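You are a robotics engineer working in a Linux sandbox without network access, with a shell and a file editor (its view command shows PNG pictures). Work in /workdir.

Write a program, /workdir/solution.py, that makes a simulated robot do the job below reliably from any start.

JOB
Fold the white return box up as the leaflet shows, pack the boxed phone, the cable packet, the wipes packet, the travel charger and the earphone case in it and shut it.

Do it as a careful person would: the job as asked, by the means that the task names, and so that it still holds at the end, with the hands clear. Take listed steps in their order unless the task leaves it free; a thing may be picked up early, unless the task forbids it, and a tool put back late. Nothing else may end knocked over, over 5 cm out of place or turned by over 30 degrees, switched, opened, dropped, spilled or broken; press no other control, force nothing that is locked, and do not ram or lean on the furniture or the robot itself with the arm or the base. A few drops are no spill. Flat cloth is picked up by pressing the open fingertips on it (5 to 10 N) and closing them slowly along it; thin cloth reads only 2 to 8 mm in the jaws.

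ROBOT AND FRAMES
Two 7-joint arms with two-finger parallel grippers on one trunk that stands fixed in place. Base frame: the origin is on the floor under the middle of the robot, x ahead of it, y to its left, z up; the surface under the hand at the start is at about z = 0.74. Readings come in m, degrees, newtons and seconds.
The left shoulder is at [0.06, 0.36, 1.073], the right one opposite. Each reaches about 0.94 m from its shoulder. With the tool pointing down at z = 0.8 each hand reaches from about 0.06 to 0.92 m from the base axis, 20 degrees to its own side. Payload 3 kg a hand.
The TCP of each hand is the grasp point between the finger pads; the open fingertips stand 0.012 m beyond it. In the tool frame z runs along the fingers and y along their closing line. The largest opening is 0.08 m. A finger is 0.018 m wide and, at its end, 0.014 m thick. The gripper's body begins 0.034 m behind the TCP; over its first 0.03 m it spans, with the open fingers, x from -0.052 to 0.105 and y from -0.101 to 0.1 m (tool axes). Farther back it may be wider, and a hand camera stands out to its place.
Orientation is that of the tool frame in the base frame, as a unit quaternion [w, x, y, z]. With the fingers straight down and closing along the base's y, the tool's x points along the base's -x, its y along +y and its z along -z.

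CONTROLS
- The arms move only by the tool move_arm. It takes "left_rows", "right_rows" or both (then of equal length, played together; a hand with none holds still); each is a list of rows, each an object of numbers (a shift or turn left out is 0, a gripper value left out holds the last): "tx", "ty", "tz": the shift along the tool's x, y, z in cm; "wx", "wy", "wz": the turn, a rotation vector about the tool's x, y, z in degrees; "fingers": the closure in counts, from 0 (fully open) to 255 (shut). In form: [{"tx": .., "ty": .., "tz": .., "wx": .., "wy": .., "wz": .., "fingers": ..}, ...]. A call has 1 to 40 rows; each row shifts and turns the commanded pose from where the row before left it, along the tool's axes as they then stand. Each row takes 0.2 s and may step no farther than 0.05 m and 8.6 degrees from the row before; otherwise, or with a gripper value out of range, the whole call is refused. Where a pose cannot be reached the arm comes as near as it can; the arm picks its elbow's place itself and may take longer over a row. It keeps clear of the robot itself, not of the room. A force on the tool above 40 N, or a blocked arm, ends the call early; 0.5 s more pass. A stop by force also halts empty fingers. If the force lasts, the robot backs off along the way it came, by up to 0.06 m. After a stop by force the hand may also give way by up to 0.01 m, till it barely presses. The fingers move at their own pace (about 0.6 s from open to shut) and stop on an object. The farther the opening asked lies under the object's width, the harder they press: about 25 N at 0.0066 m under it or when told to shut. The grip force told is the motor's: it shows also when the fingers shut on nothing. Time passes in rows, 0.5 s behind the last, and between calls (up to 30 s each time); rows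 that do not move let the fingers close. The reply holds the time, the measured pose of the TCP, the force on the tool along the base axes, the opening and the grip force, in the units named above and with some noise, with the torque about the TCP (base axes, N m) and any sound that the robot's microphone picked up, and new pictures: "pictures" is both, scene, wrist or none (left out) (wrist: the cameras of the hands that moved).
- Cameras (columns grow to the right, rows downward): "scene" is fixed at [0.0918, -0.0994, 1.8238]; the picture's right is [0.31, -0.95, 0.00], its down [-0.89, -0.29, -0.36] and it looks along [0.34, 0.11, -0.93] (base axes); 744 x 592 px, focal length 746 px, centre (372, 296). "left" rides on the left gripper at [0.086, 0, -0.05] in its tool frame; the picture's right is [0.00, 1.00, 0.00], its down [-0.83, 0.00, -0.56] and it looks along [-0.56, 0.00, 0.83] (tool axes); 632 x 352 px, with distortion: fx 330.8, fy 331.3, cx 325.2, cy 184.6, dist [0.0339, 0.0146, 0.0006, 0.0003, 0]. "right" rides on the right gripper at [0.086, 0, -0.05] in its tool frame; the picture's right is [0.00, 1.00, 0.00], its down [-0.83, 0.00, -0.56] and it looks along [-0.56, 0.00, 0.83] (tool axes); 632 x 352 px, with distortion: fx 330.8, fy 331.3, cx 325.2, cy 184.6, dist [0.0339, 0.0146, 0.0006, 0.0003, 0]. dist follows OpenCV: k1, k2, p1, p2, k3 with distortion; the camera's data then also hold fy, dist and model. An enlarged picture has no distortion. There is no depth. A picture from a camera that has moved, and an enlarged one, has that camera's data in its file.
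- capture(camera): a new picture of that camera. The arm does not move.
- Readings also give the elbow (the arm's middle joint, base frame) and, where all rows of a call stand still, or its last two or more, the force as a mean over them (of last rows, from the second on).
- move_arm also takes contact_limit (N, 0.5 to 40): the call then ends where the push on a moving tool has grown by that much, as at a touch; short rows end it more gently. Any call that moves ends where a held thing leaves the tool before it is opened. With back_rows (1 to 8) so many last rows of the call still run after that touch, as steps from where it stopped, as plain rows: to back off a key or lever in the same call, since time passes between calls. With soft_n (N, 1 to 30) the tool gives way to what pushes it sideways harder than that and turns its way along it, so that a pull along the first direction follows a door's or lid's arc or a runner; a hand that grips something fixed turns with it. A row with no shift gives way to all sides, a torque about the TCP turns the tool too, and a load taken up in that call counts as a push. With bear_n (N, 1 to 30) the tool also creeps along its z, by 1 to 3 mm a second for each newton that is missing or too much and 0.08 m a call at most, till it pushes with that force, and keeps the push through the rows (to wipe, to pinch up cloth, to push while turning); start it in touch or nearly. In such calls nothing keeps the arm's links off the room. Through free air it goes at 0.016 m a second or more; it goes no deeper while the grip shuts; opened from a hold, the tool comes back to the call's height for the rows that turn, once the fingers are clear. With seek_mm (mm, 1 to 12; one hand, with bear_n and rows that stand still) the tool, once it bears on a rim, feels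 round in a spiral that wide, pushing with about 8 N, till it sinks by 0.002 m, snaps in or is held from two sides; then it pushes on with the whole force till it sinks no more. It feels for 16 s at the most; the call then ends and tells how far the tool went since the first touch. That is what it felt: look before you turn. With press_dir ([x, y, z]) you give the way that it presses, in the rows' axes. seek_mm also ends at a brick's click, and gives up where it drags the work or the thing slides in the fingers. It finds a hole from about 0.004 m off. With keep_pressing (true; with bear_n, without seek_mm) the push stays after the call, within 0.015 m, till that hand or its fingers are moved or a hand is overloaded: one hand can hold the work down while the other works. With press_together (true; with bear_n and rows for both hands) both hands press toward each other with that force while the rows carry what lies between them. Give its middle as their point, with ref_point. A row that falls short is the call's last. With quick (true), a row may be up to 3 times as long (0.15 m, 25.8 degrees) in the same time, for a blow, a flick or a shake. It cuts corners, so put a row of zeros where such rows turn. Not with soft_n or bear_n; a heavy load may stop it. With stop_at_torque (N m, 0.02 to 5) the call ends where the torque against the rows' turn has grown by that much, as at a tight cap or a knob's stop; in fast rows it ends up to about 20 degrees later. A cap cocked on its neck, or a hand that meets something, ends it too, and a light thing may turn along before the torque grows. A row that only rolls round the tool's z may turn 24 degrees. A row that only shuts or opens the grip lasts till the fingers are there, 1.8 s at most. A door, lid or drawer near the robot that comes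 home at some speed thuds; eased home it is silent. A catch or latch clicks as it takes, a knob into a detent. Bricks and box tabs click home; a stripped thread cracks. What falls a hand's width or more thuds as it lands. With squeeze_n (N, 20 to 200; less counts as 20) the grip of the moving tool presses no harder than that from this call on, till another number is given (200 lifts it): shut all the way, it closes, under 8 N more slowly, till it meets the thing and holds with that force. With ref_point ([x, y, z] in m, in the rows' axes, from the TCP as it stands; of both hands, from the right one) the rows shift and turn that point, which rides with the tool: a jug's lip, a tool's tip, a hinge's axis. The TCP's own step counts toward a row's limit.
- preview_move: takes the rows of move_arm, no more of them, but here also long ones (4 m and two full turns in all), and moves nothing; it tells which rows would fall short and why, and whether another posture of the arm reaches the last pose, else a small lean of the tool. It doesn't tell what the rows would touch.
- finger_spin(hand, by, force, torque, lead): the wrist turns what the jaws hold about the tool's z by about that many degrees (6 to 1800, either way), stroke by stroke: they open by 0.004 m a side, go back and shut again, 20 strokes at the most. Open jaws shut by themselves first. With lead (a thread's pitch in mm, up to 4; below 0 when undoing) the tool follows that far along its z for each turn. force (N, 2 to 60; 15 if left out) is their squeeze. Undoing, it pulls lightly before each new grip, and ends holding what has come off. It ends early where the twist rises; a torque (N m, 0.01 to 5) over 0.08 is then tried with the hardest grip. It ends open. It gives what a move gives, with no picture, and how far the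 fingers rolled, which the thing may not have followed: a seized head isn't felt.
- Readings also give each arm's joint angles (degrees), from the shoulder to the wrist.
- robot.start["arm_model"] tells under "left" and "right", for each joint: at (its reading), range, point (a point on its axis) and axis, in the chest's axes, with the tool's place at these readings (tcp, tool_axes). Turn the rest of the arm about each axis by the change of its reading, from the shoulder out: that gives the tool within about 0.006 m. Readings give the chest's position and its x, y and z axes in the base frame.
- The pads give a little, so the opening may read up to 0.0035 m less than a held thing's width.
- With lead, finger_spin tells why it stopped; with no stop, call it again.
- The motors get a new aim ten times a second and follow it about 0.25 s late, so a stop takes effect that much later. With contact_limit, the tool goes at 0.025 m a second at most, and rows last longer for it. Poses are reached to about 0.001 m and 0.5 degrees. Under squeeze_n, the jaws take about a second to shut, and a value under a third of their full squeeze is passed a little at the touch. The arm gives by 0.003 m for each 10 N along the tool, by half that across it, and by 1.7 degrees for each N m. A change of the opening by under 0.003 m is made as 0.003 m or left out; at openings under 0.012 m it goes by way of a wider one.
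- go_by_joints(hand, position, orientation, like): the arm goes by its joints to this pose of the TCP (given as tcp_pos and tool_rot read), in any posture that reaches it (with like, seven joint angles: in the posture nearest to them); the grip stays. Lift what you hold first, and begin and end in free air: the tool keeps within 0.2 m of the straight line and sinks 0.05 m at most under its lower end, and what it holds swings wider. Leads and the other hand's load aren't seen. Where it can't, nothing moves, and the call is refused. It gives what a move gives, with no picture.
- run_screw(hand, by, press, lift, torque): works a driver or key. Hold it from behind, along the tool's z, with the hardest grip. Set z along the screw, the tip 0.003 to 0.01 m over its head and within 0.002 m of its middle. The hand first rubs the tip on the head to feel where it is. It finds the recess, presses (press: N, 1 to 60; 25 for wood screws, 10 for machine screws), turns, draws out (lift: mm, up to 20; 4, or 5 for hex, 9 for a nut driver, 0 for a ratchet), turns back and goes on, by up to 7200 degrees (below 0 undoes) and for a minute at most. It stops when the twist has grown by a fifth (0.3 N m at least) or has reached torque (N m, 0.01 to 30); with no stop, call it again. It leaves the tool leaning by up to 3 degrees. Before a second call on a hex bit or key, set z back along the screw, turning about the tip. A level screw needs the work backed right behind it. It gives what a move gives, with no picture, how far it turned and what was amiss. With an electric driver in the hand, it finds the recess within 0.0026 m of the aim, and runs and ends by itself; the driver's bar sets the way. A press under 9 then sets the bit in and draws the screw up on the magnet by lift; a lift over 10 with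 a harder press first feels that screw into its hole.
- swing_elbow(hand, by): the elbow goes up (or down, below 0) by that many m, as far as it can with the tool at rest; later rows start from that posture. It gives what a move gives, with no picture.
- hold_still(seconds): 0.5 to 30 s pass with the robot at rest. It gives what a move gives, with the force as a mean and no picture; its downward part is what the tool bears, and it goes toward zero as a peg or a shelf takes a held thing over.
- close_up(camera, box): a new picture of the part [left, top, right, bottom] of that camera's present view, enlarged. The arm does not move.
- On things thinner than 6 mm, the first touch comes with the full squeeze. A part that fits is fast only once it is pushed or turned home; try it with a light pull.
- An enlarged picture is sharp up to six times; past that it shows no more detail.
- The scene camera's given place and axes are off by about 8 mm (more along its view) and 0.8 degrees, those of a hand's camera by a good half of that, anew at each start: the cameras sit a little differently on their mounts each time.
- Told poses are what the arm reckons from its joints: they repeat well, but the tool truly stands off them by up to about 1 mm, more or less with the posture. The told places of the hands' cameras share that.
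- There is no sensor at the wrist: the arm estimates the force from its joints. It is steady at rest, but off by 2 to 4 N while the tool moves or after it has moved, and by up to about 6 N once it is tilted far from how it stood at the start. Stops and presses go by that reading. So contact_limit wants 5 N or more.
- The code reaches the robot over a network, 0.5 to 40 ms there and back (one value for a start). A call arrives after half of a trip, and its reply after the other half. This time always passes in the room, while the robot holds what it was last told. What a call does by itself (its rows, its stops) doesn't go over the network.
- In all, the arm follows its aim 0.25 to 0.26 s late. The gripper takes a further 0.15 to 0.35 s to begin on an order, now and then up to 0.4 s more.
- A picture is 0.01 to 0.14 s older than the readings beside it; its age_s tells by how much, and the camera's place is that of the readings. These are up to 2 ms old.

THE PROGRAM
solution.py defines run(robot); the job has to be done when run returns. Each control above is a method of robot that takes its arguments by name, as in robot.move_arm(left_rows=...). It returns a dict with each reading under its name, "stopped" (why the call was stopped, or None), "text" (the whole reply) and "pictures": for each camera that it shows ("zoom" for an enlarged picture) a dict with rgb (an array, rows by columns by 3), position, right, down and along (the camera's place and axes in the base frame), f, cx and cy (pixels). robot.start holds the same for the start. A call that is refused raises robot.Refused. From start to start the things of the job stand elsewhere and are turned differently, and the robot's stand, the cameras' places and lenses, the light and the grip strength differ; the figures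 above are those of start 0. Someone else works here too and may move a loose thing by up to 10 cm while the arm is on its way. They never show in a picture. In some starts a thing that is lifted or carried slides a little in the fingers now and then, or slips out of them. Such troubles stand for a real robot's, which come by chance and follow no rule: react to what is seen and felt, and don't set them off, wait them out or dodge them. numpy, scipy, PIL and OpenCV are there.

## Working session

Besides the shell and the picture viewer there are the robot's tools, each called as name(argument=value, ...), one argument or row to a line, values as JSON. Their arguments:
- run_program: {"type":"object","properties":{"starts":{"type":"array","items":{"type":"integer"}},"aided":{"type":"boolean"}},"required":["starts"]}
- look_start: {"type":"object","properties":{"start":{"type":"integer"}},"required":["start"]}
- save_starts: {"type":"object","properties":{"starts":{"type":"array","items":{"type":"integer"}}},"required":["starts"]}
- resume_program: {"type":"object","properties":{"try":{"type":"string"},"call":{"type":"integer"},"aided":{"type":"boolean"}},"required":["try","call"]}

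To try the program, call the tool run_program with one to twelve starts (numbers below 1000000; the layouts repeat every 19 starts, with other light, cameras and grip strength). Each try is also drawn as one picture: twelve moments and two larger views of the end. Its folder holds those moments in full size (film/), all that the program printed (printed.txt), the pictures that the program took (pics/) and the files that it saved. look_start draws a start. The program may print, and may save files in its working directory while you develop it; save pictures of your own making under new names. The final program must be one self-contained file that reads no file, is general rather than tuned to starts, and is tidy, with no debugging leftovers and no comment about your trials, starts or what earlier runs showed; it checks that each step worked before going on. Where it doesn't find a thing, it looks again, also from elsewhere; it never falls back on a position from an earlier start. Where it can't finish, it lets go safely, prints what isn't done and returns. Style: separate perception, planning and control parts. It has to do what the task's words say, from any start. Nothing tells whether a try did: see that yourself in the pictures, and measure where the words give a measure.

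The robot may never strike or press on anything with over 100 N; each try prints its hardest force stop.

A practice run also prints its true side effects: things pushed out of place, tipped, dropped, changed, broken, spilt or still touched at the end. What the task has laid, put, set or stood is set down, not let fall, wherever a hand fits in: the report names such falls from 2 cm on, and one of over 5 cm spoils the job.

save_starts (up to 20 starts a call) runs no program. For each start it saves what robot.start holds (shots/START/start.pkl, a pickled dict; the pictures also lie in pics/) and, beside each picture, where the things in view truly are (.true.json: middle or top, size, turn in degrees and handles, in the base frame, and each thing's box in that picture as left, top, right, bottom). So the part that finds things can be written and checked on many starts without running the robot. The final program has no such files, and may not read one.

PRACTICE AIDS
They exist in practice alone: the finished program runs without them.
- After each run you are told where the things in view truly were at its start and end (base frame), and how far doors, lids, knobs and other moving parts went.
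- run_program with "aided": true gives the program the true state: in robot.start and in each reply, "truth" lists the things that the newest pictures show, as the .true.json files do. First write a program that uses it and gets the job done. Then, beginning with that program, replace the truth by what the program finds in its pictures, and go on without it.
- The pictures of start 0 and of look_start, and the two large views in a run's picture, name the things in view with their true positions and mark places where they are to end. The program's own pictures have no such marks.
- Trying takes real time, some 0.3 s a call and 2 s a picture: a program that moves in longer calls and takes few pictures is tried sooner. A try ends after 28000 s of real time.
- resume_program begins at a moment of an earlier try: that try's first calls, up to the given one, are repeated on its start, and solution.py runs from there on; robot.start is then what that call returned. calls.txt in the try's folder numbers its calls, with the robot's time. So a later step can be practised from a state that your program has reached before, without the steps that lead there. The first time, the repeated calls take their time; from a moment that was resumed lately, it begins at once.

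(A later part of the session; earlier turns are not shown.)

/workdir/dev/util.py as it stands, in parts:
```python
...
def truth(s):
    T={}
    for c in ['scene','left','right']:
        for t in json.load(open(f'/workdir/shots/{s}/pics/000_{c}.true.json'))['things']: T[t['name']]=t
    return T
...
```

run_program(
  starts=[8,1,3],
  aided=true,
)

```text
start 8: the program ran to its end; ended at 52 s after 25 calls; force stops 0; side effects: none; picture: runs/013_start8/film.png
truly, at the start (base frame, m): white return box middle [0.502, -0.014, 0.741], turned 177.0 degrees; boxed phone middle [0.452, 0.429, 0.748], turned -30.0 degrees; white return box inside top [0.502, -0.015, 0.743], turned 177.0 degrees; cable packet middle [0.37, 0.25, 0.75], turned -161.0 degrees; wipes packet middle [0.507, -0.411, 0.749], turned -101.0 degrees; travel charger middle [0.595, -0.471, 0.751], turned -32.0 degrees; earphone case middle [0.358, -0.402, 0.751], turned -89.0 degrees; white return box lid flap middle [0.484, -0.323, 0.741], turned to 0.0 degrees (shut 90.0, open 0.0); white return box lid middle [0.49, -0.225, 0.741], turned to 0.0 degrees (shut 90.0, open 0.0); white return box left lid wing middle [0.607, -0.235, 0.741], turned to 0.0 degrees (shut 90.0, open 0.0); white return box right front ear middle [0.381, 0.101, 0.741], turned to -0.0 degrees (shut 90.0, open 0.0); white return box right side middle [0.374, -0.006, 0.741], turned to 0.0 degrees (shut 90.0, open 0.0); white return box front wall middle [0.509, 0.094, 0.741], turned to -0.0 degrees (shut 90.0, open 0.0); white return box wall top middle [0.51, 0.124, 0.741], turned to -0.0 degrees (shut 90.0, open 0.0); white return box inner wall middle [0.512, 0.153, 0.741], turned to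 -0.0 degrees (shut 90.0, open 0.0); white return box right lid wing middle [0.372, -0.221, 0.741], turned to 0.0 degrees (shut 90.0, open 0.0)
truly, at the end (base frame, m): white return box middle [0.502, -0.014, 0.741], turned 177.0 degrees; boxed phone middle [0.452, 0.429, 0.748], turned -30.0 degrees; white return box inside top [0.502, -0.015, 0.743], turned 177.0 degrees; cable packet middle [0.37, 0.25, 0.75], turned -161.0 degrees; wipes packet middle [0.507, -0.411, 0.749], turned -101.0 degrees; travel charger middle [0.595, -0.471, 0.751], turned -32.0 degrees; earphone case middle [0.358, -0.402, 0.751], turned -89.0 degrees; white return box inner wall middle [0.512, 0.153, 0.741], turned to -0.0 degrees (shut 90.0, open 0.0); white return box left front ear middle [0.636, 0.086, 0.741], turned to -0.0 degrees (shut 90.0, open 0.0); white return box wall top middle [0.51, 0.124, 0.741], turned to -0.0 degrees (shut 90.0, open 0.0); white return box front wall middle [0.509, 0.094, 0.741], turned to -0.0 degrees (shut 90.0, open 0.0); white return box lid flap middle [0.484, -0.323, 0.741], turned to 0.0 degrees (shut 90.0, open 0.0); white return box lid middle [0.49, -0.225, 0.741], turned to 0.0 degrees (shut 90.0, open 0.0); white return box left lid wing middle [0.607, -0.235, 0.741], turned to 0.0 degrees (shut 90.0, open 0.0); small yellow plug middle [0.512, 0.62, 0.744], turned -90.0 degrees; white return box right lid wing middle [0.372, -0.221, 0.741], turned to 0.0 degrees (shut 90.0, open 0.0)
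truly, parts that move: white return box lid flap turns from 90 (shut) to 0 (open) degrees: 0 at the start, 0 to 0 on the way, 0 at the end; white return box lid turns from 90 (shut) to 0 (open) degrees: 0 at the start, 0 to 0 on the way, 0 at the end; white return box left lid wing turns from 90 (shut) to 0 (open) degrees: 0 at the start, 0 to 0 on the way, 0 at the end; white return box right front ear turns from 90 (shut) to 0 (open) degrees: -0 at the start, -0 to -0 on the way, -0 at the end; white return box right side turns from 90 (shut) to 0 (open) degrees: 0 at the start, 0 to 0 on the way, 0 at the end; white return box front wall turns from 90 (shut) to 0 (open) degrees: -0 at the start, -0 to -0 on the way, -0 at the end; white return box wall top turns from 90 (shut) to 0 (open) degrees: -0 at the start, -0 to -0 on the way, -0 at the end; white return box inner wall turns from 90 (shut) to 0 (open) degrees: -0 at the start, -0 to -0 on the way, -0 at the end
[4] t=10.8  stopped in row 12 (left hand): the force on the tool changed by as much as was asked; the commanded pose now lies on the row's line, as far along as the tool got
      left p [0.6204 0.2803 0.7677] err mm [ 0.4  0.3 13.7] deg [0.3 0.3 0.2] F [ 0.2 -4.8  1.7] w 0.0 q [-17.3, 39.3, 13.1, 122.8, 102.1, 51.1, 18.0]
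RES y65 0.027700000000000058 [0.2929 0.2742 0.2006] [0.57, 0.16, 0.05]
[8] t=18.9  stopped in row 24 (left hand): the force on the tool changed by as much as was asked; the commanded pose now lies on the row's line, as far along as the tool got
      left p [0.6193 0.2804 0.7837] err mm [-0.7  0.4 13.7] deg [-0.1 -0.1 -0.2] F [ 0.8 -5.  -1.2] w 0.0 q [-22.9, 43.2, 13.5, 122.5, 102.0, 67.5, 12.7]
RES y80 0.04369999999999996 [-0.0503 -0.1247 -0.163 ] [0.15, 0.12, -0.05]
[12] t=28.6  stopped in row 12 (left hand): the force on the tool changed by as much as was asked; the commanded pose now lies on the row's line, as far along as the tool got
      left p [0.6604 0.34   0.7552] err mm [0.4 0.  3.2] deg [-0.3 -0.3 -0.1] F [ 1.1 -4.4 -0.3] w 0.0 q [-14.6, 45.9, 25.7, 122.6, 46.3, -24.2, -49.6]
RES y-30 0.015199999999999991 [-0.3322 -0.2689 -0.089 ] [0.51, 0.26, 0.16]
RES y-45 0.03149999999999997 [0.062  0.6948 0.1498] [0.41, 0.33, 0.37]
[20] t=44.0  stopped in row 10 (left hand): the force on the tool changed by as much as was asked; the commanded pose now lies on the row's line, as far along as the tool got
      left p [0.6596 0.34   0.7728] err mm [-0.4  0.  12.8] deg [0.5 0.  0.4] F [-0.2 -1.4  1.3] w 0.0 q [31.7, 53.8, -45.1, 104.5, 82.4, 76.2, -56.6]
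RES x40 0.03280000000000005 [0.4842 0.0099 0.3623] [0.32, 0.04, -0.13]
[24] t=51.4  stopped in row 12 (left hand): the force on the tool changed by as much as was asked; the commanded pose now lies on the row's line, as far along as the tool got
      left p [0.6603 0.3402 0.7709] err mm [ 0.3  0.2 10.9] deg [-1.4  0.3 -0.6] F [-0.1 -0.9  0.8] w 0.0 q [70.9, 81.2, -65.7, 105.7, 44.3, 50.1, -8.7]
RES x-40 0.03090000000000004 [-1.355   0.3427 -0.6067] [0.08, 0.26, -0.13]
1798386781.234736

start 1: the program ran to its end; ended at 41 s after 2 calls; force stops 0; side effects: none; picture: runs/013_start1/film.png
truly, at the start (base frame, m): white return box middle [0.534, -0.162, 0.741], turned -173.0 degrees; boxed phone middle [0.616, 0.263, 0.748], turned 107.0 degrees; white return box inside top [0.534, -0.164, 0.743], turned -173.0 degrees; cable packet middle [0.659, 0.112, 0.75], turned -147.0 degrees; wipes packet middle [0.782, -0.472, 0.749], turned 80.0 degrees; travel charger middle [0.514, -0.587, 0.751], turned 74.0 degrees; earphone case middle [0.856, -0.411, 0.751], turned 65.0 degrees; white return box right lid wing middle [0.443, -0.389, 0.741], turned to 0.0 degrees (shut 90.0, open 0.0); white return box lid middle [0.559, -0.372, 0.741], turned to 0.0 degrees (shut 90.0, open 0.0); white return box right back ear middle [0.42, -0.284, 0.741], turned to 0.0 degrees (shut 90.0, open 0.0); white return box lid flap middle [0.571, -0.47, 0.741], turned to 0.0 degrees (shut 90.0, open 0.0); white return box back wall middle [0.547, -0.27, 0.741], turned to -0.0 degrees (shut 90.0, open 0.0); white return box right side middle [0.407, -0.177, 0.741], turned to 0.0 degrees (shut 90.0, open 0.0); white return box left lid wing middle [0.676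, -0.362, 0.741], turned to 0.0 degrees (shut 90.0, open 0.0); white return box right front ear middle [0.394, -0.071, 0.741], turned to -0.0 degrees (shut 90.0, open 0.0); white return box inner wall middle [0.514, 0.004, 0.741], turned to -0.0 degrees (shut 90.0, open 0.0)
truly, at the end (base frame, m): white return box middle [0.534, -0.162, 0.741], turned -173.0 degrees; boxed phone middle [0.616, 0.263, 0.748], turned 107.0 degrees; white return box inside top [0.534, -0.164, 0.743], turned -173.0 degrees; cable packet middle [0.659, 0.112, 0.75], turned -147.0 degrees; wipes packet middle [0.782, -0.472, 0.749], turned 80.0 degrees; travel charger middle [0.514, -0.587, 0.751], turned 74.0 degrees; earphone case middle [0.856, -0.411, 0.751], turned 65.0 degrees; white return box right lid wing middle [0.443, -0.389, 0.741], turned to 0.0 degrees (shut 90.0, open 0.0); white return box lid middle [0.559, -0.372, 0.741], turned to 0.0 degrees (shut 90.0, open 0.0); white return box right back ear middle [0.42, -0.284, 0.741], turned to 0.0 degrees (shut 90.0, open 0.0); white return box lid flap middle [0.571, -0.47, 0.741], turned to 0.0 degrees (shut 90.0, open 0.0); white return box back wall middle [0.547, -0.27, 0.741], turned to -0.0 degrees (shut 90.0, open 0.0); white return box right side middle [0.407, -0.177, 0.741], turned to 0.0 degrees (shut 90.0, open 0.0); white return box left lid wing middle [0.676, -0.362, 0.741], turned to 0.0 degrees (shut 90.0, open 0.0); white return box right front ear middle [0.394, -0.071, 0.741], turned to -0.0 degrees (shut 90.0, open 0.0); white return box inner wall middle [0.514, 0.004, 0.741], turned to -0.0 degrees (shut 90.0, open 0.0)
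truly, parts that move: white return box right lid wing turns from 90 (shut) to 0 (open) degrees: 0 at the start, 0 to 0 on the way, 0 at the end; white return box lid turns from 90 (shut) to 0 (open) degrees: 0 at the start, 0 to 0 on the way, 0 at the end; white return box right back ear turns from 90 (shut) to 0 (open) degrees: 0 at the start, 0 to 0 on the way, 0 at the end; white return box lid flap turns from 90 (shut) to 0 (open) degrees: 0 at the start, 0 to 0 on the way, 0 at the end; white return box back wall turns from 90 (shut) to 0 (open) degrees: -0 at the start, -0 to -0 on the way, -0 at the end; white return box right side turns from 90 (shut) to 0 (open) degrees: 0 at the start, 0 to 0 on the way, 0 at the end; white return box left lid wing turns from 90 (shut) to 0 (open) degrees: 0 at the start, 0 to 0 on the way, 0 at the end; white return box right front ear turns from 90 (shut) to 0 (open) degrees: -0 at the start, -0 to -0 on the way, -0 at the end
1798386756.048997

start 3: the program ran to its end; ended at 41 s after 2 calls; force stops 0; side effects: none; picture: runs/013_start3/film.png
truly, at the start (base frame, m): white return box middle [0.659, 0.028, 0.741], turned -175.0 degrees; boxed phone middle [0.47, 0.34, 0.748], turned 66.0 degrees; white return box inside top [0.659, 0.027, 0.743], turned -175.0 degrees; cable packet middle [0.443, 0.12, 0.75], turned 137.0 degrees; wipes packet middle [0.667, -0.501, 0.749], turned 50.0 degrees; travel charger middle [0.496, -0.298, 0.751], turned -125.0 degrees; earphone case middle [0.484, -0.466, 0.751], turned -98.0 degrees; white return box wall top middle [0.647, 0.166, 0.741], turned to -0.0 degrees (shut 90.0, open 0.0); white return box inner wall middle [0.645, 0.195,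 0.741], turned to -0.0 degrees (shut 90.0, open 0.0); white return box front wall middle [0.65, 0.136, 0.741], turned to -0.0 degrees (shut 90.0, open 0.0); white return box right front ear middle [0.522, 0.125, 0.741], turned to -0.0 degrees (shut 90.0, open 0.0); white return box left front ear middle [0.777, 0.146, 0.741], turned to -0.0 degrees (shut 90.0, open 0.0); white return box right side middle [0.531, 0.018, 0.741], turned to 0.0 degrees (shut 90.0, open 0.0); white return box left side middle [0.786, 0.039, 0.741], turned to 0.0 degrees (shut 90.0, open 0.0); white return box right lid wing middle [0.559, -0.195, 0.741], turned to 0.0 degrees (shut 90.0, open 0.0); white return box back wall middle [0.668, -0.079, 0.741], turned to -0.0 degrees (shut 90.0, open 0.0)
truly, at the end (base frame, m): white return box middle [0.659, 0.028, 0.741], turned -175.0 degrees; boxed phone middle [0.47, 0.34, 0.748], turned 66.0 degrees; white return box inside top [0.659, 0.027, 0.743], turned -175.0 degrees; cable packet middle [0.443, 0.12, 0.75], turned 137.0 degrees; wipes packet middle [0.667, -0.501, 0.749], turned 50.0 degrees; travel charger middle [0.496, -0.298, 0.751], turned -125.0 degrees; earphone case middle [0.484, -0.466, 0.751], turned -98.0 degrees; white return box wall top middle [0.647, 0.166, 0.741], turned to -0.0 degrees (shut 90.0, open 0.0); white return box inner wall middle [0.645, 0.195, 0.741], turned to -0.0 degrees (shut 90.0, open 0.0); white return box front wall middle [0.65, 0.136, 0.741], turned to -0.0 degrees (shut 90.0, open 0.0); white return box right front ear middle [0.522, 0.125, 0.741], turned to -0.0 degrees (shut 90.0, open 0.0); white return box left front ear middle [0.777, 0.146, 0.741], turned to -0.0 degrees (shut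 90.0, open 0.0); white return box right side middle [0.531, 0.018, 0.741], turned to 0.0 degrees (shut 90.0, open 0.0); white return box left side middle [0.786, 0.039, 0.741], turned to 0.0 degrees (shut 90.0, open 0.0); white return box right lid wing middle [0.559, -0.195, 0.741], turned to 0.0 degrees (shut 90.0, open 0.0); white return box back wall middle [0.668, -0.079, 0.741], turned to -0.0 degrees (shut 90.0, open 0.0)
truly, parts that move: white return box wall top turns from 90 (shut) to 0 (open) degrees: -0 at the start, -0 to -0 on the way, -0 at the end; white return box inner wall turns from 90 (shut) to 0 (open) degrees: -0 at the start, -0 to -0 on the way, -0 at the end; white return box front wall turns from 90 (shut) to 0 (open) degrees: -0 at the start, -0 to -0 on the way, -0 at the end; white return box right front ear turns from 90 (shut) to 0 (open) degrees: -0 at the start, -0 to -0 on the way, -0 at the end; white return box left front ear turns from 90 (shut) to 0 (open) degrees: -0 at the start, -0 to -0 on the way, -0 at the end; white return box right side turns from 90 (shut) to 0 (open) degrees: 0 at the start, 0 to 0 on the way, 0 at the end; white return box left side turns from 90 (shut) to 0 (open) degrees: 0 at the start, 0 to 0 on the way, 0 at the end; white return box right lid wing turns from 90 (shut) to 0 (open) degrees: 0 at the start, 0 to 0 on the way, 0 at the end
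1798386755.9355538
```

```bash
cd /workdir; ls; cat dev/lib.py; cat dev/mk.sh; cat dev/sh.py; cat dev/util.py; nproc; free -g
```

```text
__pycache__
dev
pics
runs
shots
solution.py
start0
import numpy as np, cv2, time
from scipy.spatial.transform import Rotation as Rot
np.set_printoptions(precision=4,suppress=True,linewidth=200)
def rv(v): return Rot.from_rotvec(np.radians(np.asarray(v,float))).as_matrix()
def Rx(a): return rv([a,0,0])
def Ry(a): return rv([0,a,0])
def Rz(a): return rv([0,0,a])
def quat(q): return Rot.from_quat([q[1],q[2],q[3],q[0]]).as_matrix()
def toquat(R):
    q=Rot.from_matrix(R).as_quat(); return [float(q[3]),float(q[0]),float(q[1]),float(q[2])]
def logR(R): return np.degrees(Rot.from_matrix(R).as_rotvec())
DOWN=np.diag([-1.,1,-1])
def V(*a): return np.array(a,float)
def unit(v): v=np.asarray(v,float); return v/np.linalg.norm(v)
def axes(z,x):
    z=unit(z); x=np.asarray(x,float); x=unit(x-z*(x@z)); return np.column_stack([x,np.cross(z,x),z])
def counts(w): return int(round(255*(1-np.clip(w,0,0.08)/0.08)))
class Bot:
    def __init__(s,robot):
        s.r=robot; s.last=robot.start; s.cmd={}; s.n=0; s.T={}
        for h in('left','right'): s.sync(h)
        s.note(robot.start)
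    def note(s,r):
        if 'left_tcp_pos' in r: s.last=r
        for t in r.get('truth') or []: s.T[t['name'].replace('white return box ','')]=t
    def meas(s,h): return V(*s.last[h+'_tcp_pos']),quat(s.last[h+'_tool_rot'])
    def force(s,h): return V(*s.last[h+'_ft_force'])
    def sync(s,h): s.cmd[h]=s.meas(h)
    def plan(s,h,wps,step,turn):
        p,R=s.cmd[h]; out=[]
        for w in wps:
            p1=p if w[0] is None else np.asarray(w[0],float); R1=R if w[1] is None else w[1]
            f=w[2] if len(w)>2 else None
            d=logR(R.T@R1); n=max(1,int(np.ceil(max(np.linalg.norm(p1-p)/step,np.linalg.norm(d)/turn)-1e-6)))
            for k in range(1,n+1): out.append((p+(p1-p)*k/n,R@rv(d*k/n),f))
            p,R=p1,R1
        return out
    def go(s,left=None,right=None,step=0.04,turn=8,say=None,**kw):
        P={h:s.plan(h,w,step,turn) for h,w in(('left',left),('right',right)) if w}
        n=max(len(v) for v in P.values())
        for v in P.values(): v+= [v[-1]]*(n-len(v))
        pics=kw.pop('pictures',None)
        for a in range(0,n,40):
            args={}
            for h,v in P.items():
                p,R=s.cmd[h]; rows=[]
                for p1,R1,f in v[a:a+40]:
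                    t=R.T@(p1-p)*100; w=logR(R.T@R1)
                    row=dict(zip(('tx','ty','tz','wx','wy','wz'),map(float,(*t,*w))))
                    if f is not None: row['fingers']=counts(f)
                    rows.append(row); p,R=p1,R1
                s.cmd[h]=(p,R); args[h+'_rows']=rows
            if pics and a+40>=n: args['pictures']=pics
            r=s.r.move_arm(**args,**kw); s.note(r); s.n+=1
            extra=[l for l in r['text'].split('\n') if not l.startswith(('t:','left_','right_','chest','left joints','right joints','stops so far'))]
            if say or extra:
                print(f"[{s.n}] t={r['t']} {say or ''}",*extra)
                for h in P:
                    p,R=s.meas(h); print('     ',h,'p',p,'err mm',np.round((p-s.cmd[h][0])*1000,1),'deg',np.round(logR(R@s.cmd[h][1].T),1),'F',s.force(h),'w',r[h+'_gripper_width'],'q',r[h+'_joint angles'])
            if r['stopped']:
                for h in P: s.sync(h)
                break
        return r
    def shot(s,cam='scene',box=None):
        r=s.r.capture(camera=cam) if box is None else s.r.close_up(camera=cam,box=[int(b) for b in box]); s.note(r); s.n+=1
        return r['pictures'][cam if box is None else 'zoom']
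    def zoom(s,P,half,cam='scene'):
        uv=project(s.r.start['pictures'].get('scene') if 'scene' in s.r.start.get('pictures',{}) else s.scene(),P)
        return s.shot(cam,[max(0,uv[0]-half),max(0,uv[1]-half*0.8),min(743,uv[0]+half),min(591,uv[1]+half*0.8)])
    def scene(s):
        if not hasattr(s,'_sc'): s._sc=s.shot('scene')
        return s._sc
    def angles(s,say=''):
        print('   ANG',say,{k:t['now'] for k,t in s.T.items() if 'now' in t and abs(t['now'])>0.5},[s.T['white return box'].get(k) for k in('centre','yaw','tilt')] if 'white return box' in s.T else '')
def project(p,P):
    P=np.asarray(P,float); d=P-np.array(p['position'])
    z=d@np.array(p['along']); x=d@np.array(p['right'])/z; y=d@np.array(p['down'])/z
    if p.get('dist') is not None:
        k1,k2,p1,p2,k3=p['dist']; r2=x*x+y*y; g=1+k1*r2+k2*r2*r2+k3*r2**3
        x,y=x*g+2*p1*x*y+p2*(r2+2*x*x),y*g+p1*(r2+2*y*y)+2*p2*x*y
    return np.stack([p['cx']+p['f']*x,p['cy']+p.get('fy',p['f'])*y],-1)
PIV={'inner wall':(0,-.141),'wall top':(0,-.1345),'front wall':(0,-.0815),'back wall':(0,.0815),'lid':(0,.1345),'lid flap':(0,.288),
 'left side':(-.1015,0),'right side':(.1015,0),'left lid wing':(-.097,.2115),'right lid wing':(.097,.2115),
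 'left back ear':(-.1287,.078),'right back ear':(.1287,.078),'left front ear':(-.1287,-.078),'right front ear':(.1287,-.078)}
def flatpose(T):
    A=[(0,0)];B=[T['white return box']['centre'][:2]]
    for k,v in PIV.items():
        if k in T: A.append(v); B.append(T[k]['pivot'][:2])
    A=np.array(A);B=np.array(B);a=A-A.mean(0);b=B-B.mean(0)
    th=np.arctan2((a[:,0]*b[:,1]-a[:,1]*b[:,0]).sum(),(a*b).sum()); R=Rz(np.degrees(th))
    c=np.append(B.mean(0)-R[:2,:2]@A.mean(0),0.74)
    return c,R
#!/bin/bash
cat /workdir/dev/lib.py - > /workdir/solution.py
python3 -m py_compile /workdir/solution.py
#!/usr/bin/env python3
# contact sheet: sh.py RUN [cols] [scale] [pattern...]
import sys,glob,os; sys.path.insert(0,'/workdir/dev')
from util import *
run=sys.argv[1]
d=sorted(glob.glob(f'/workdir/runs/{run}*'))[-1] if run!='last' else sorted(glob.glob('/workdir/runs/*'),key=os.path.getmtime)[-1]
cols=int(sys.argv[2]) if len(sys.argv)>2 else 3; sc=float(sys.argv[3]) if len(sys.argv)>3 else 1
pats=sys.argv[4:] or ['*']
fs=sorted(set(f for p in pats for f in glob.glob(f'{d}/pics/{p}.png')))
if pats==['*']: fs=[f for f in fs if not os.path.basename(f).startswith('000')]
ims=[]
for f in fs:
    im=np.array(Image.open(f).convert('RGB')); im=cv2.resize(im,None,fx=sc,fy=sc,interpolation=cv2.INTER_AREA)
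    cv2.putText(im,os.path.basename(f)[:-4],(3,14),0,0.5,(255,255,0),1); ims.append(im)
sheet(ims,cols,'/workdir/pics/s.png'); print(d,len(ims))
import json,pickle,numpy as np,cv2
from PIL import Image
def load(path):
    p=json.load(open(path.replace('.png','.json'))); p['rgb']=np.array(Image.open(path).convert('RGB')); return p
def project(p,P):
    P=np.asarray(P,float); d=P-np.array(p['position'])
    z=d@np.array(p['along']); x=d@np.array(p['right'])/z; y=d@np.array(p['down'])/z
    if p.get('dist') is not None:
        k1,k2,p1,p2,k3=p['dist']; r2=x*x+y*y; g=1+k1*r2+k2*r2*r2+k3*r2**3
        x,y=x*g+2*p1*x*y+p2*(r2+2*x*x),y*g+p1*(r2+2*y*y)+2*p2*x*y
    return np.stack([p['cx']+p['f']*x,p['cy']+p.get('fy',p['f'])*y],-1)
def topview(p,z=0.74,xr=(0.15,1.15),yr=(-0.85,0.65),res=0.002):
    xs=np.arange(xr[1],xr[0],-res); ys=np.arange(yr[1],yr[0],-res)
    X,Y=np.meshgrid(xs,ys,indexing='ij')
    uv=project(p,np.stack([X,Y,np.full_like(X,z)],-1)).astype(np.float32)
    return cv2.remap(p['rgb'],uv[...,0]-0.5,uv[...,1]-0.5,cv2.INTER_LINEAR)
def truth(s):
    T={}
    for c in ['scene','left','right']:
        for t in json.load(open(f'/workdir/shots/{s}/pics/000_{c}.true.json'))['things']: T[t['name']]=t
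    return T
def sheet(ims,cols,path):
    h=max(i.shape[0] for i in ims); w=max(i.shape[1] for i in ims); rows=-(-len(ims)//cols)
    W=np.zeros((rows*h,cols*w,3),np.uint8)
    for k,i in enumerate(ims): W[(k//cols)*h:(k//cols)*h+i.shape[0],(k%cols)*w:(k%cols)*w+i.shape[1]]=i
    Image.fromarray(W).save(path)
2
               total        used        free      shared  buff/cache   available
Mem:               3           0           3           0           0           3
Swap:              0           0           0
```

View /workdir/start0/pics/000_scene.png

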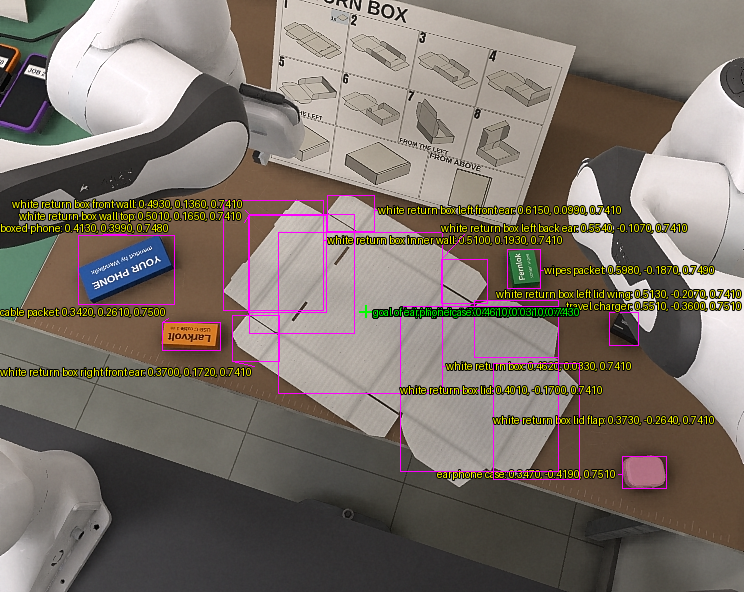

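```bash
cd /workdir; tail -n +85 solution.py; ls runs pics; ls runs/013*; cat runs/010_start8/calls.txt | cut -c1-200 | head -60
```

```text
def flatpose(T):
    A=[(0,0)];B=[T['white return box']['centre'][:2]]
    for k,v in PIV.items():
        if k in T: A.append(v); B.append(T[k]['pivot'][:2])
    A=np.array(A);B=np.array(B);a=A-A.mean(0);b=B-B.mean(0)
    th=np.arctan2((a[:,0]*b[:,1]-a[:,1]*b[:,0]).sum(),(a*b).sum()); R=Rz(np.degrees(th))
    c=np.append(B.mean(0)-R[:2,:2]@A.mean(0),0.74)
    return c,R
def run(robot):
    b=Bot(robot)
    P=V(.56,.36,.74) if b.T['white return box']['yaw']>175 else None
    if P is None:
        for k in range(2): robot.hold_still(seconds=20)
        print(time.time()); return
    P=V(.66,.34,.74)
    b.go(left=[(P+[0,0,.1],DOWN,0.0)])
    for name,R,z0,z1 in [('y65',DOWN@Ry(65),.045,.014),('y80',DOWN@Ry(80),.085,.03),('y-30',DOWN@Ry(-30),.035,.012),('y-45',DOWN@Ry(-45),.06,.03),('x40',DOWN@Rx(40),.048,.02),('x-40',DOWN@Rx(-40),.048,.02)]:
        if name.startswith('y6') or name.startswith('y8'): R=Rz(180-60)@R; Q=V(.62,.28,.74)
        else: Q=P
        b.go(left=[(Q+[0,0,z0+.03],R)]); b.go(left=[(Q+[0,0,z0],R)],step=.01)
        r=b.go(left=[(Q+[0,0,z1],R)],step=0.002,contact_limit=8)
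        p,Rm=b.meas('left'); print('RES',name,p[2]-.74,logR(Rm@R.T),b.last['left_ft_torque'])
        b.go(left=[(Q+[0,0,.1],None)])
    print(time.time())
pics:
all0.png
all1.png
all2.png
blank.png
leaf.png
rect.png
s.png
top.png

runs:
002_start1
003_start8
004_start8
005_start8
006_start8
007_start8
008_start8
009_start8
010_start8
011_start8
012_start8
013_start1
013_start3
013_start8
runs/013_start1:
calls.txt
film
film.png
pics
printed.txt
solution.py

runs/013_start3:
calls.txt
film
film.png
pics
printed.txt
solution.py

runs/013_start8:
calls.txt
film
film.png
pics
printed.txt
solution.py
1 3.8 s move_arm
2 4.9 s move_arm
3 6.4 s move_arm
4 7.5 s move_arm
5 8.4 s move_arm
6 11.1 s move_arm
7 11.1 s capture
8 13.0 s move_arm
9 13.0 s capture
10 14.9 s move_arm
11 14.9 s capture
12 16.9 s move_arm
13 16.9 s capture
14 18.8 s move_arm
15 18.8 s capture
16 20.7 s move_arm
17 20.7 s capture
18 22.6 s move_arm
19 22.6 s capture
20 24.0 s move_arm
21 27.5 s move_arm
22 30.6 s move_arm
23 30.6 s capture
24 32.5 s move_arm
25 32.5 s capture
26 34.4 s move_arm
27 34.4 s capture
28 36.4 s move_arm
29 36.4 s capture
30 38.3 s move_arm
31 38.3 s capture
32 40.2 s move_arm
33 40.2 s capture
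34 42.1 s move_arm
35 42.1 s capture
36 44.0 s move_arm
37 44.1 s capture
38 46.6 s move_arm
39 46.6 s capture
```

```bash
cd /workdir; python3 - <<'E'
import sys; sys.path.insert(0,'dev')
from util import *
for s in range(19):
    T=truth(s)
    b=T.get('white return box')
    out=f"{s:2d} box {b['centre'][:2]} yaw {b['yaw']:.0f} |"
    for k in ['boxed phone','cable packet','wipes packet','travel charger','earphone case']:
        t=T.get(k); out+= f" {k[:5]} "+(f"{t['centre'][0]:.2f},{t['centre'][1]:.2f},{t.get('yaw',0):.0f}" if t else '-')
    for k,t in T.items():
        if 'leaflet' in k: out+=f" | {k} {t.get('centre')} {t.get('yaw')}"
    print(out)
T=truth(0)
for k,t in T.items(): print(k,{a:b for a,b in t.items() if a not in('name','box')})
E
```

```text
 0 box [0.462, 0.033] yaw 163 | boxed 0.41,0.40,134 cable 0.34,0.26,105 wipes 0.60,-0.19,23 trave 0.55,-0.36,-103 earph 0.35,-0.42,111
 1 box [0.534, -0.162] yaw -173 | boxed 0.62,0.26,107 cable 0.66,0.11,-147 wipes 0.78,-0.47,80 trave 0.51,-0.59,74 earph 0.86,-0.41,65
 2 box [0.573, -0.007] yaw 4 | boxed 0.82,0.34,-33 cable 0.51,0.40,13 wipes 0.61,-0.27,-14 trave 0.51,-0.46,161 earph 0.78,-0.36,-122
 3 box [0.659, 0.028] yaw -175 | boxed 0.47,0.34,66 cable 0.44,0.12,137 wipes 0.67,-0.50,50 trave 0.50,-0.30,-125 earph 0.48,-0.47,-98
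 4 box [0.526, -0.009] yaw -171 | boxed 0.47,0.27,-12 cable 0.67,0.23,157 wipes 0.79,-0.26,125 trave 0.61,-0.47,108 earph 0.42,-0.36,107 | leaflet [0.845, 0.043, 0.873] -96.0
 5 box [0.607, -0.047] yaw 20 | boxed 0.54,0.42,122 cable 0.89,0.35,-106 wipes 0.80,-0.25,48 trave 0.67,-0.44,-106 earph 0.67,-0.36,-140
 6 box [0.575, -0.014] yaw -168 | boxed 0.65,0.32,-126 cable - wipes 0.65,-0.45,53 trave 0.48,-0.41,-48 earph 0.78,-0.45,167
 7 box [0.617, -0.097] yaw 163 | boxed 0.52,0.27,-48 cable 0.71,0.26,173 wipes 0.56,-0.52,81 trave 0.45,-0.46,85 earph 0.45,-0.60,-152
 8 box [0.502, -0.014] yaw 177 | boxed 0.45,0.43,-30 cable 0.37,0.25,-161 wipes 0.51,-0.41,-101 trave 0.59,-0.47,-32 earph 0.36,-0.40,-89
 9 box [0.499, -0.012] yaw -157 | boxed 0.46,0.33,149 cable 0.72,0.13,174 wipes 0.49,-0.52,110 trave 0.36,-0.34,20 earph 0.66,-0.53,131 | leaflet [0.853, -0.151, 0.873] -87.0
10 box [0.554, 0.002] yaw 167 | boxed 0.47,0.35,-63 cable 0.72,0.28,-42 wipes 0.71,-0.37,-65 trave 0.76,-0.11,34 earph 0.55,-0.42,22
11 box [0.616, -0.077] yaw -176 | boxed 0.53,0.26,130 cable 0.65,0.29,-129 wipes 0.82,-0.41,137 trave 0.73,-0.47,2 earph 0.63,-0.50,-98
12 box [0.515, -0.162] yaw 159 | boxed 0.39,0.22,-41 cable 0.63,0.17,-21 wipes - trave 0.72,-0.52,-114 earph 0.66,-0.37,-171 | leaflet [0.842, -0.157, 0.873] -98.0
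13 box [0.556, -0.044] yaw 166 | boxed 0.48,0.34,-108 cable 0.64,0.20,-168 wipes 0.75,-0.41,-164 trave 0.64,-0.41,39 earph 0.49,-0.51,-164
14 box [0.55, -0.051] yaw 170 | boxed 0.41,0.35,2 cable 0.58,0.28,-122 wipes 0.39,-0.41,-21 trave 0.55,-0.46,-19 earph -
15 box [0.502, -0.052] yaw 148 | boxed 0.42,0.32,82 cable 0.71,0.28,135 wipes 0.57,-0.40,-27 trave 0.73,-0.28,16 earph 0.41,-0.44,-91
16 box [0.658, -0.026] yaw 167 | boxed 0.45,0.12,94 cable 0.62,0.26,154 wipes 0.64,-0.47,-170 trave 0.51,-0.44,24 earph 0.46,-0.34,76
17 box [0.542, 0.0] yaw -176 | boxed 0.68,0.25,8 cable 0.62,0.43,65 wipes 0.83,-0.43,16 trave 0.55,-0.40,107 earph 0.47,-0.42,-103
18 box [0.611, -0.036] yaw 168 | boxed 0.65,0.28,-143 cable 0.85,0.17,-115 wipes 0.75,-0.39,170 trave 0.85,-0.16,-59 earph 0.58,-0.45,91
white return box {'centre': [0.462, 0.033, 0.741], 'size': [0.203, 0.163, 0.003], 'yaw': 163.0, 'tilt': 0, 'foot_top_z': [0.74, 0.743]}
boxed phone {'centre': [0.413, 0.399, 0.748], 'size': [0.132, 0.058, 0.017], 'yaw': 134.0, 'tilt': 0, 'foot_top_z': [0.74, 0.757]}
white return box inside {'top': [0.461, 0.031, 0.743], 'size': [0.176, 0.126], 'yaw': 163.0}
cable packet {'centre': [0.342, 0.261, 0.75], 'size': [0.08, 0.034, 0.02], 'yaw': 105.0, 'tilt': 0, 'foot_top_z': [0.74, 0.76]}
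wipes packet {'centre': [0.598, -0.187, 0.749], 'size': [0.055, 0.04, 0.018], 'yaw': 23.0, 'tilt': 0, 'foot_top_z': [0.74, 0.758]}
travel charger {'centre': [0.551, -0.36, 0.751], 'size': [0.046, 0.034, 0.022], 'yaw': -103.0, 'tilt': 0, 'foot_top_z': [0.74, 0.762]}
earphone case {'centre': [0.347, -0.419, 0.751], 'size': [0.054, 0.042, 0.022], 'yaw': 111.0, 'tilt': 0, 'foot_top_z': [0.74, 0.762]}
white return box left lid wing {'centre': [0.513, -0.207, 0.741], 'handles': [[0.525, -0.223, 0.741]], 'moves': 'turns', 'axis': [-0.29, -0.96, 0.0], 'pivot': [0.494, -0.198, 0.741], 'now': 0.0, 'shut_open': [90.0, 0.0]}
white return box inner wall {'centre': [0.51, 0.193, 0.741], 'handles': [[0.515, 0.211, 0.741]], 'moves': 'turns', 'axis': [0.96, -0.29, 0.0], 'pivot': [0.502, 0.168, 0.741], 'now': -0.0, 'shut_open': [90.0, 0.0]}
white return box wall top {'centre': [0.501, 0.165, 0.741], 'moves': 'turns', 'axis': [0.96, -0.29, 0.0], 'pivot': [0.5, 0.162, 0.741], 'now': -0.0, 'shut_open': [90.0, 0.0]}
white return box front wall {'centre': [0.493, 0.136, 0.741], 'moves': 'turns', 'axis': [0.96, -0.29, 0.0], 'pivot': [0.485, 0.111, 0.741], 'now': -0.0, 'shut_open': [90.0, 0.0]}
white return box lid flap {'centre': [0.373, -0.264, 0.741], 'handles': [[0.369, -0.278, 0.741]], 'moves': 'turns', 'axis': [-0.96, 0.29, 0.0], 'pivot': [0.38, -0.243, 0.741], 'now': 0.0, 'shut_open': [90.0, 0.0]}
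white return box left back ear {'centre': [0.554, -0.107, 0.741], 'handles': [[0.537, -0.126, 0.741]], 'moves': 'turns', 'axis': [-0.96, 0.29, 0.0], 'pivot': [0.563, -0.079, 0.741], 'now': 0.0, 'shut_open': [90.0, 0.0]}
white return box lid {'centre': [0.401, -0.17, 0.741], 'moves': 'turns', 'axis': [-0.96, 0.29, 0.0], 'pivot': [0.423, -0.096, 0.741], 'now': -0.0, 'shut_open': [90.0, 0.0]}
white return box right front ear {'centre': [0.37, 0.172, 0.741], 'handles': [[0.38, 0.193, 0.741]], 'moves': 'turns', 'axis': [0.96, -0.29, 0.0], 'pivot': [0.361, 0.144, 0.741], 'now': -0.0, 'shut_open': [90.0, 0.0]}
white return box left front ear {'centre': [0.615, 0.099, 0.741], 'handles': [[0.612, 0.124, 0.741]], 'moves': 'turns', 'axis': [0.96, -0.29, 0.0], 'pivot': [0.608, 0.071, 0.741], 'now': -0.0, 'shut_open': [90.0, 0.0]}
```

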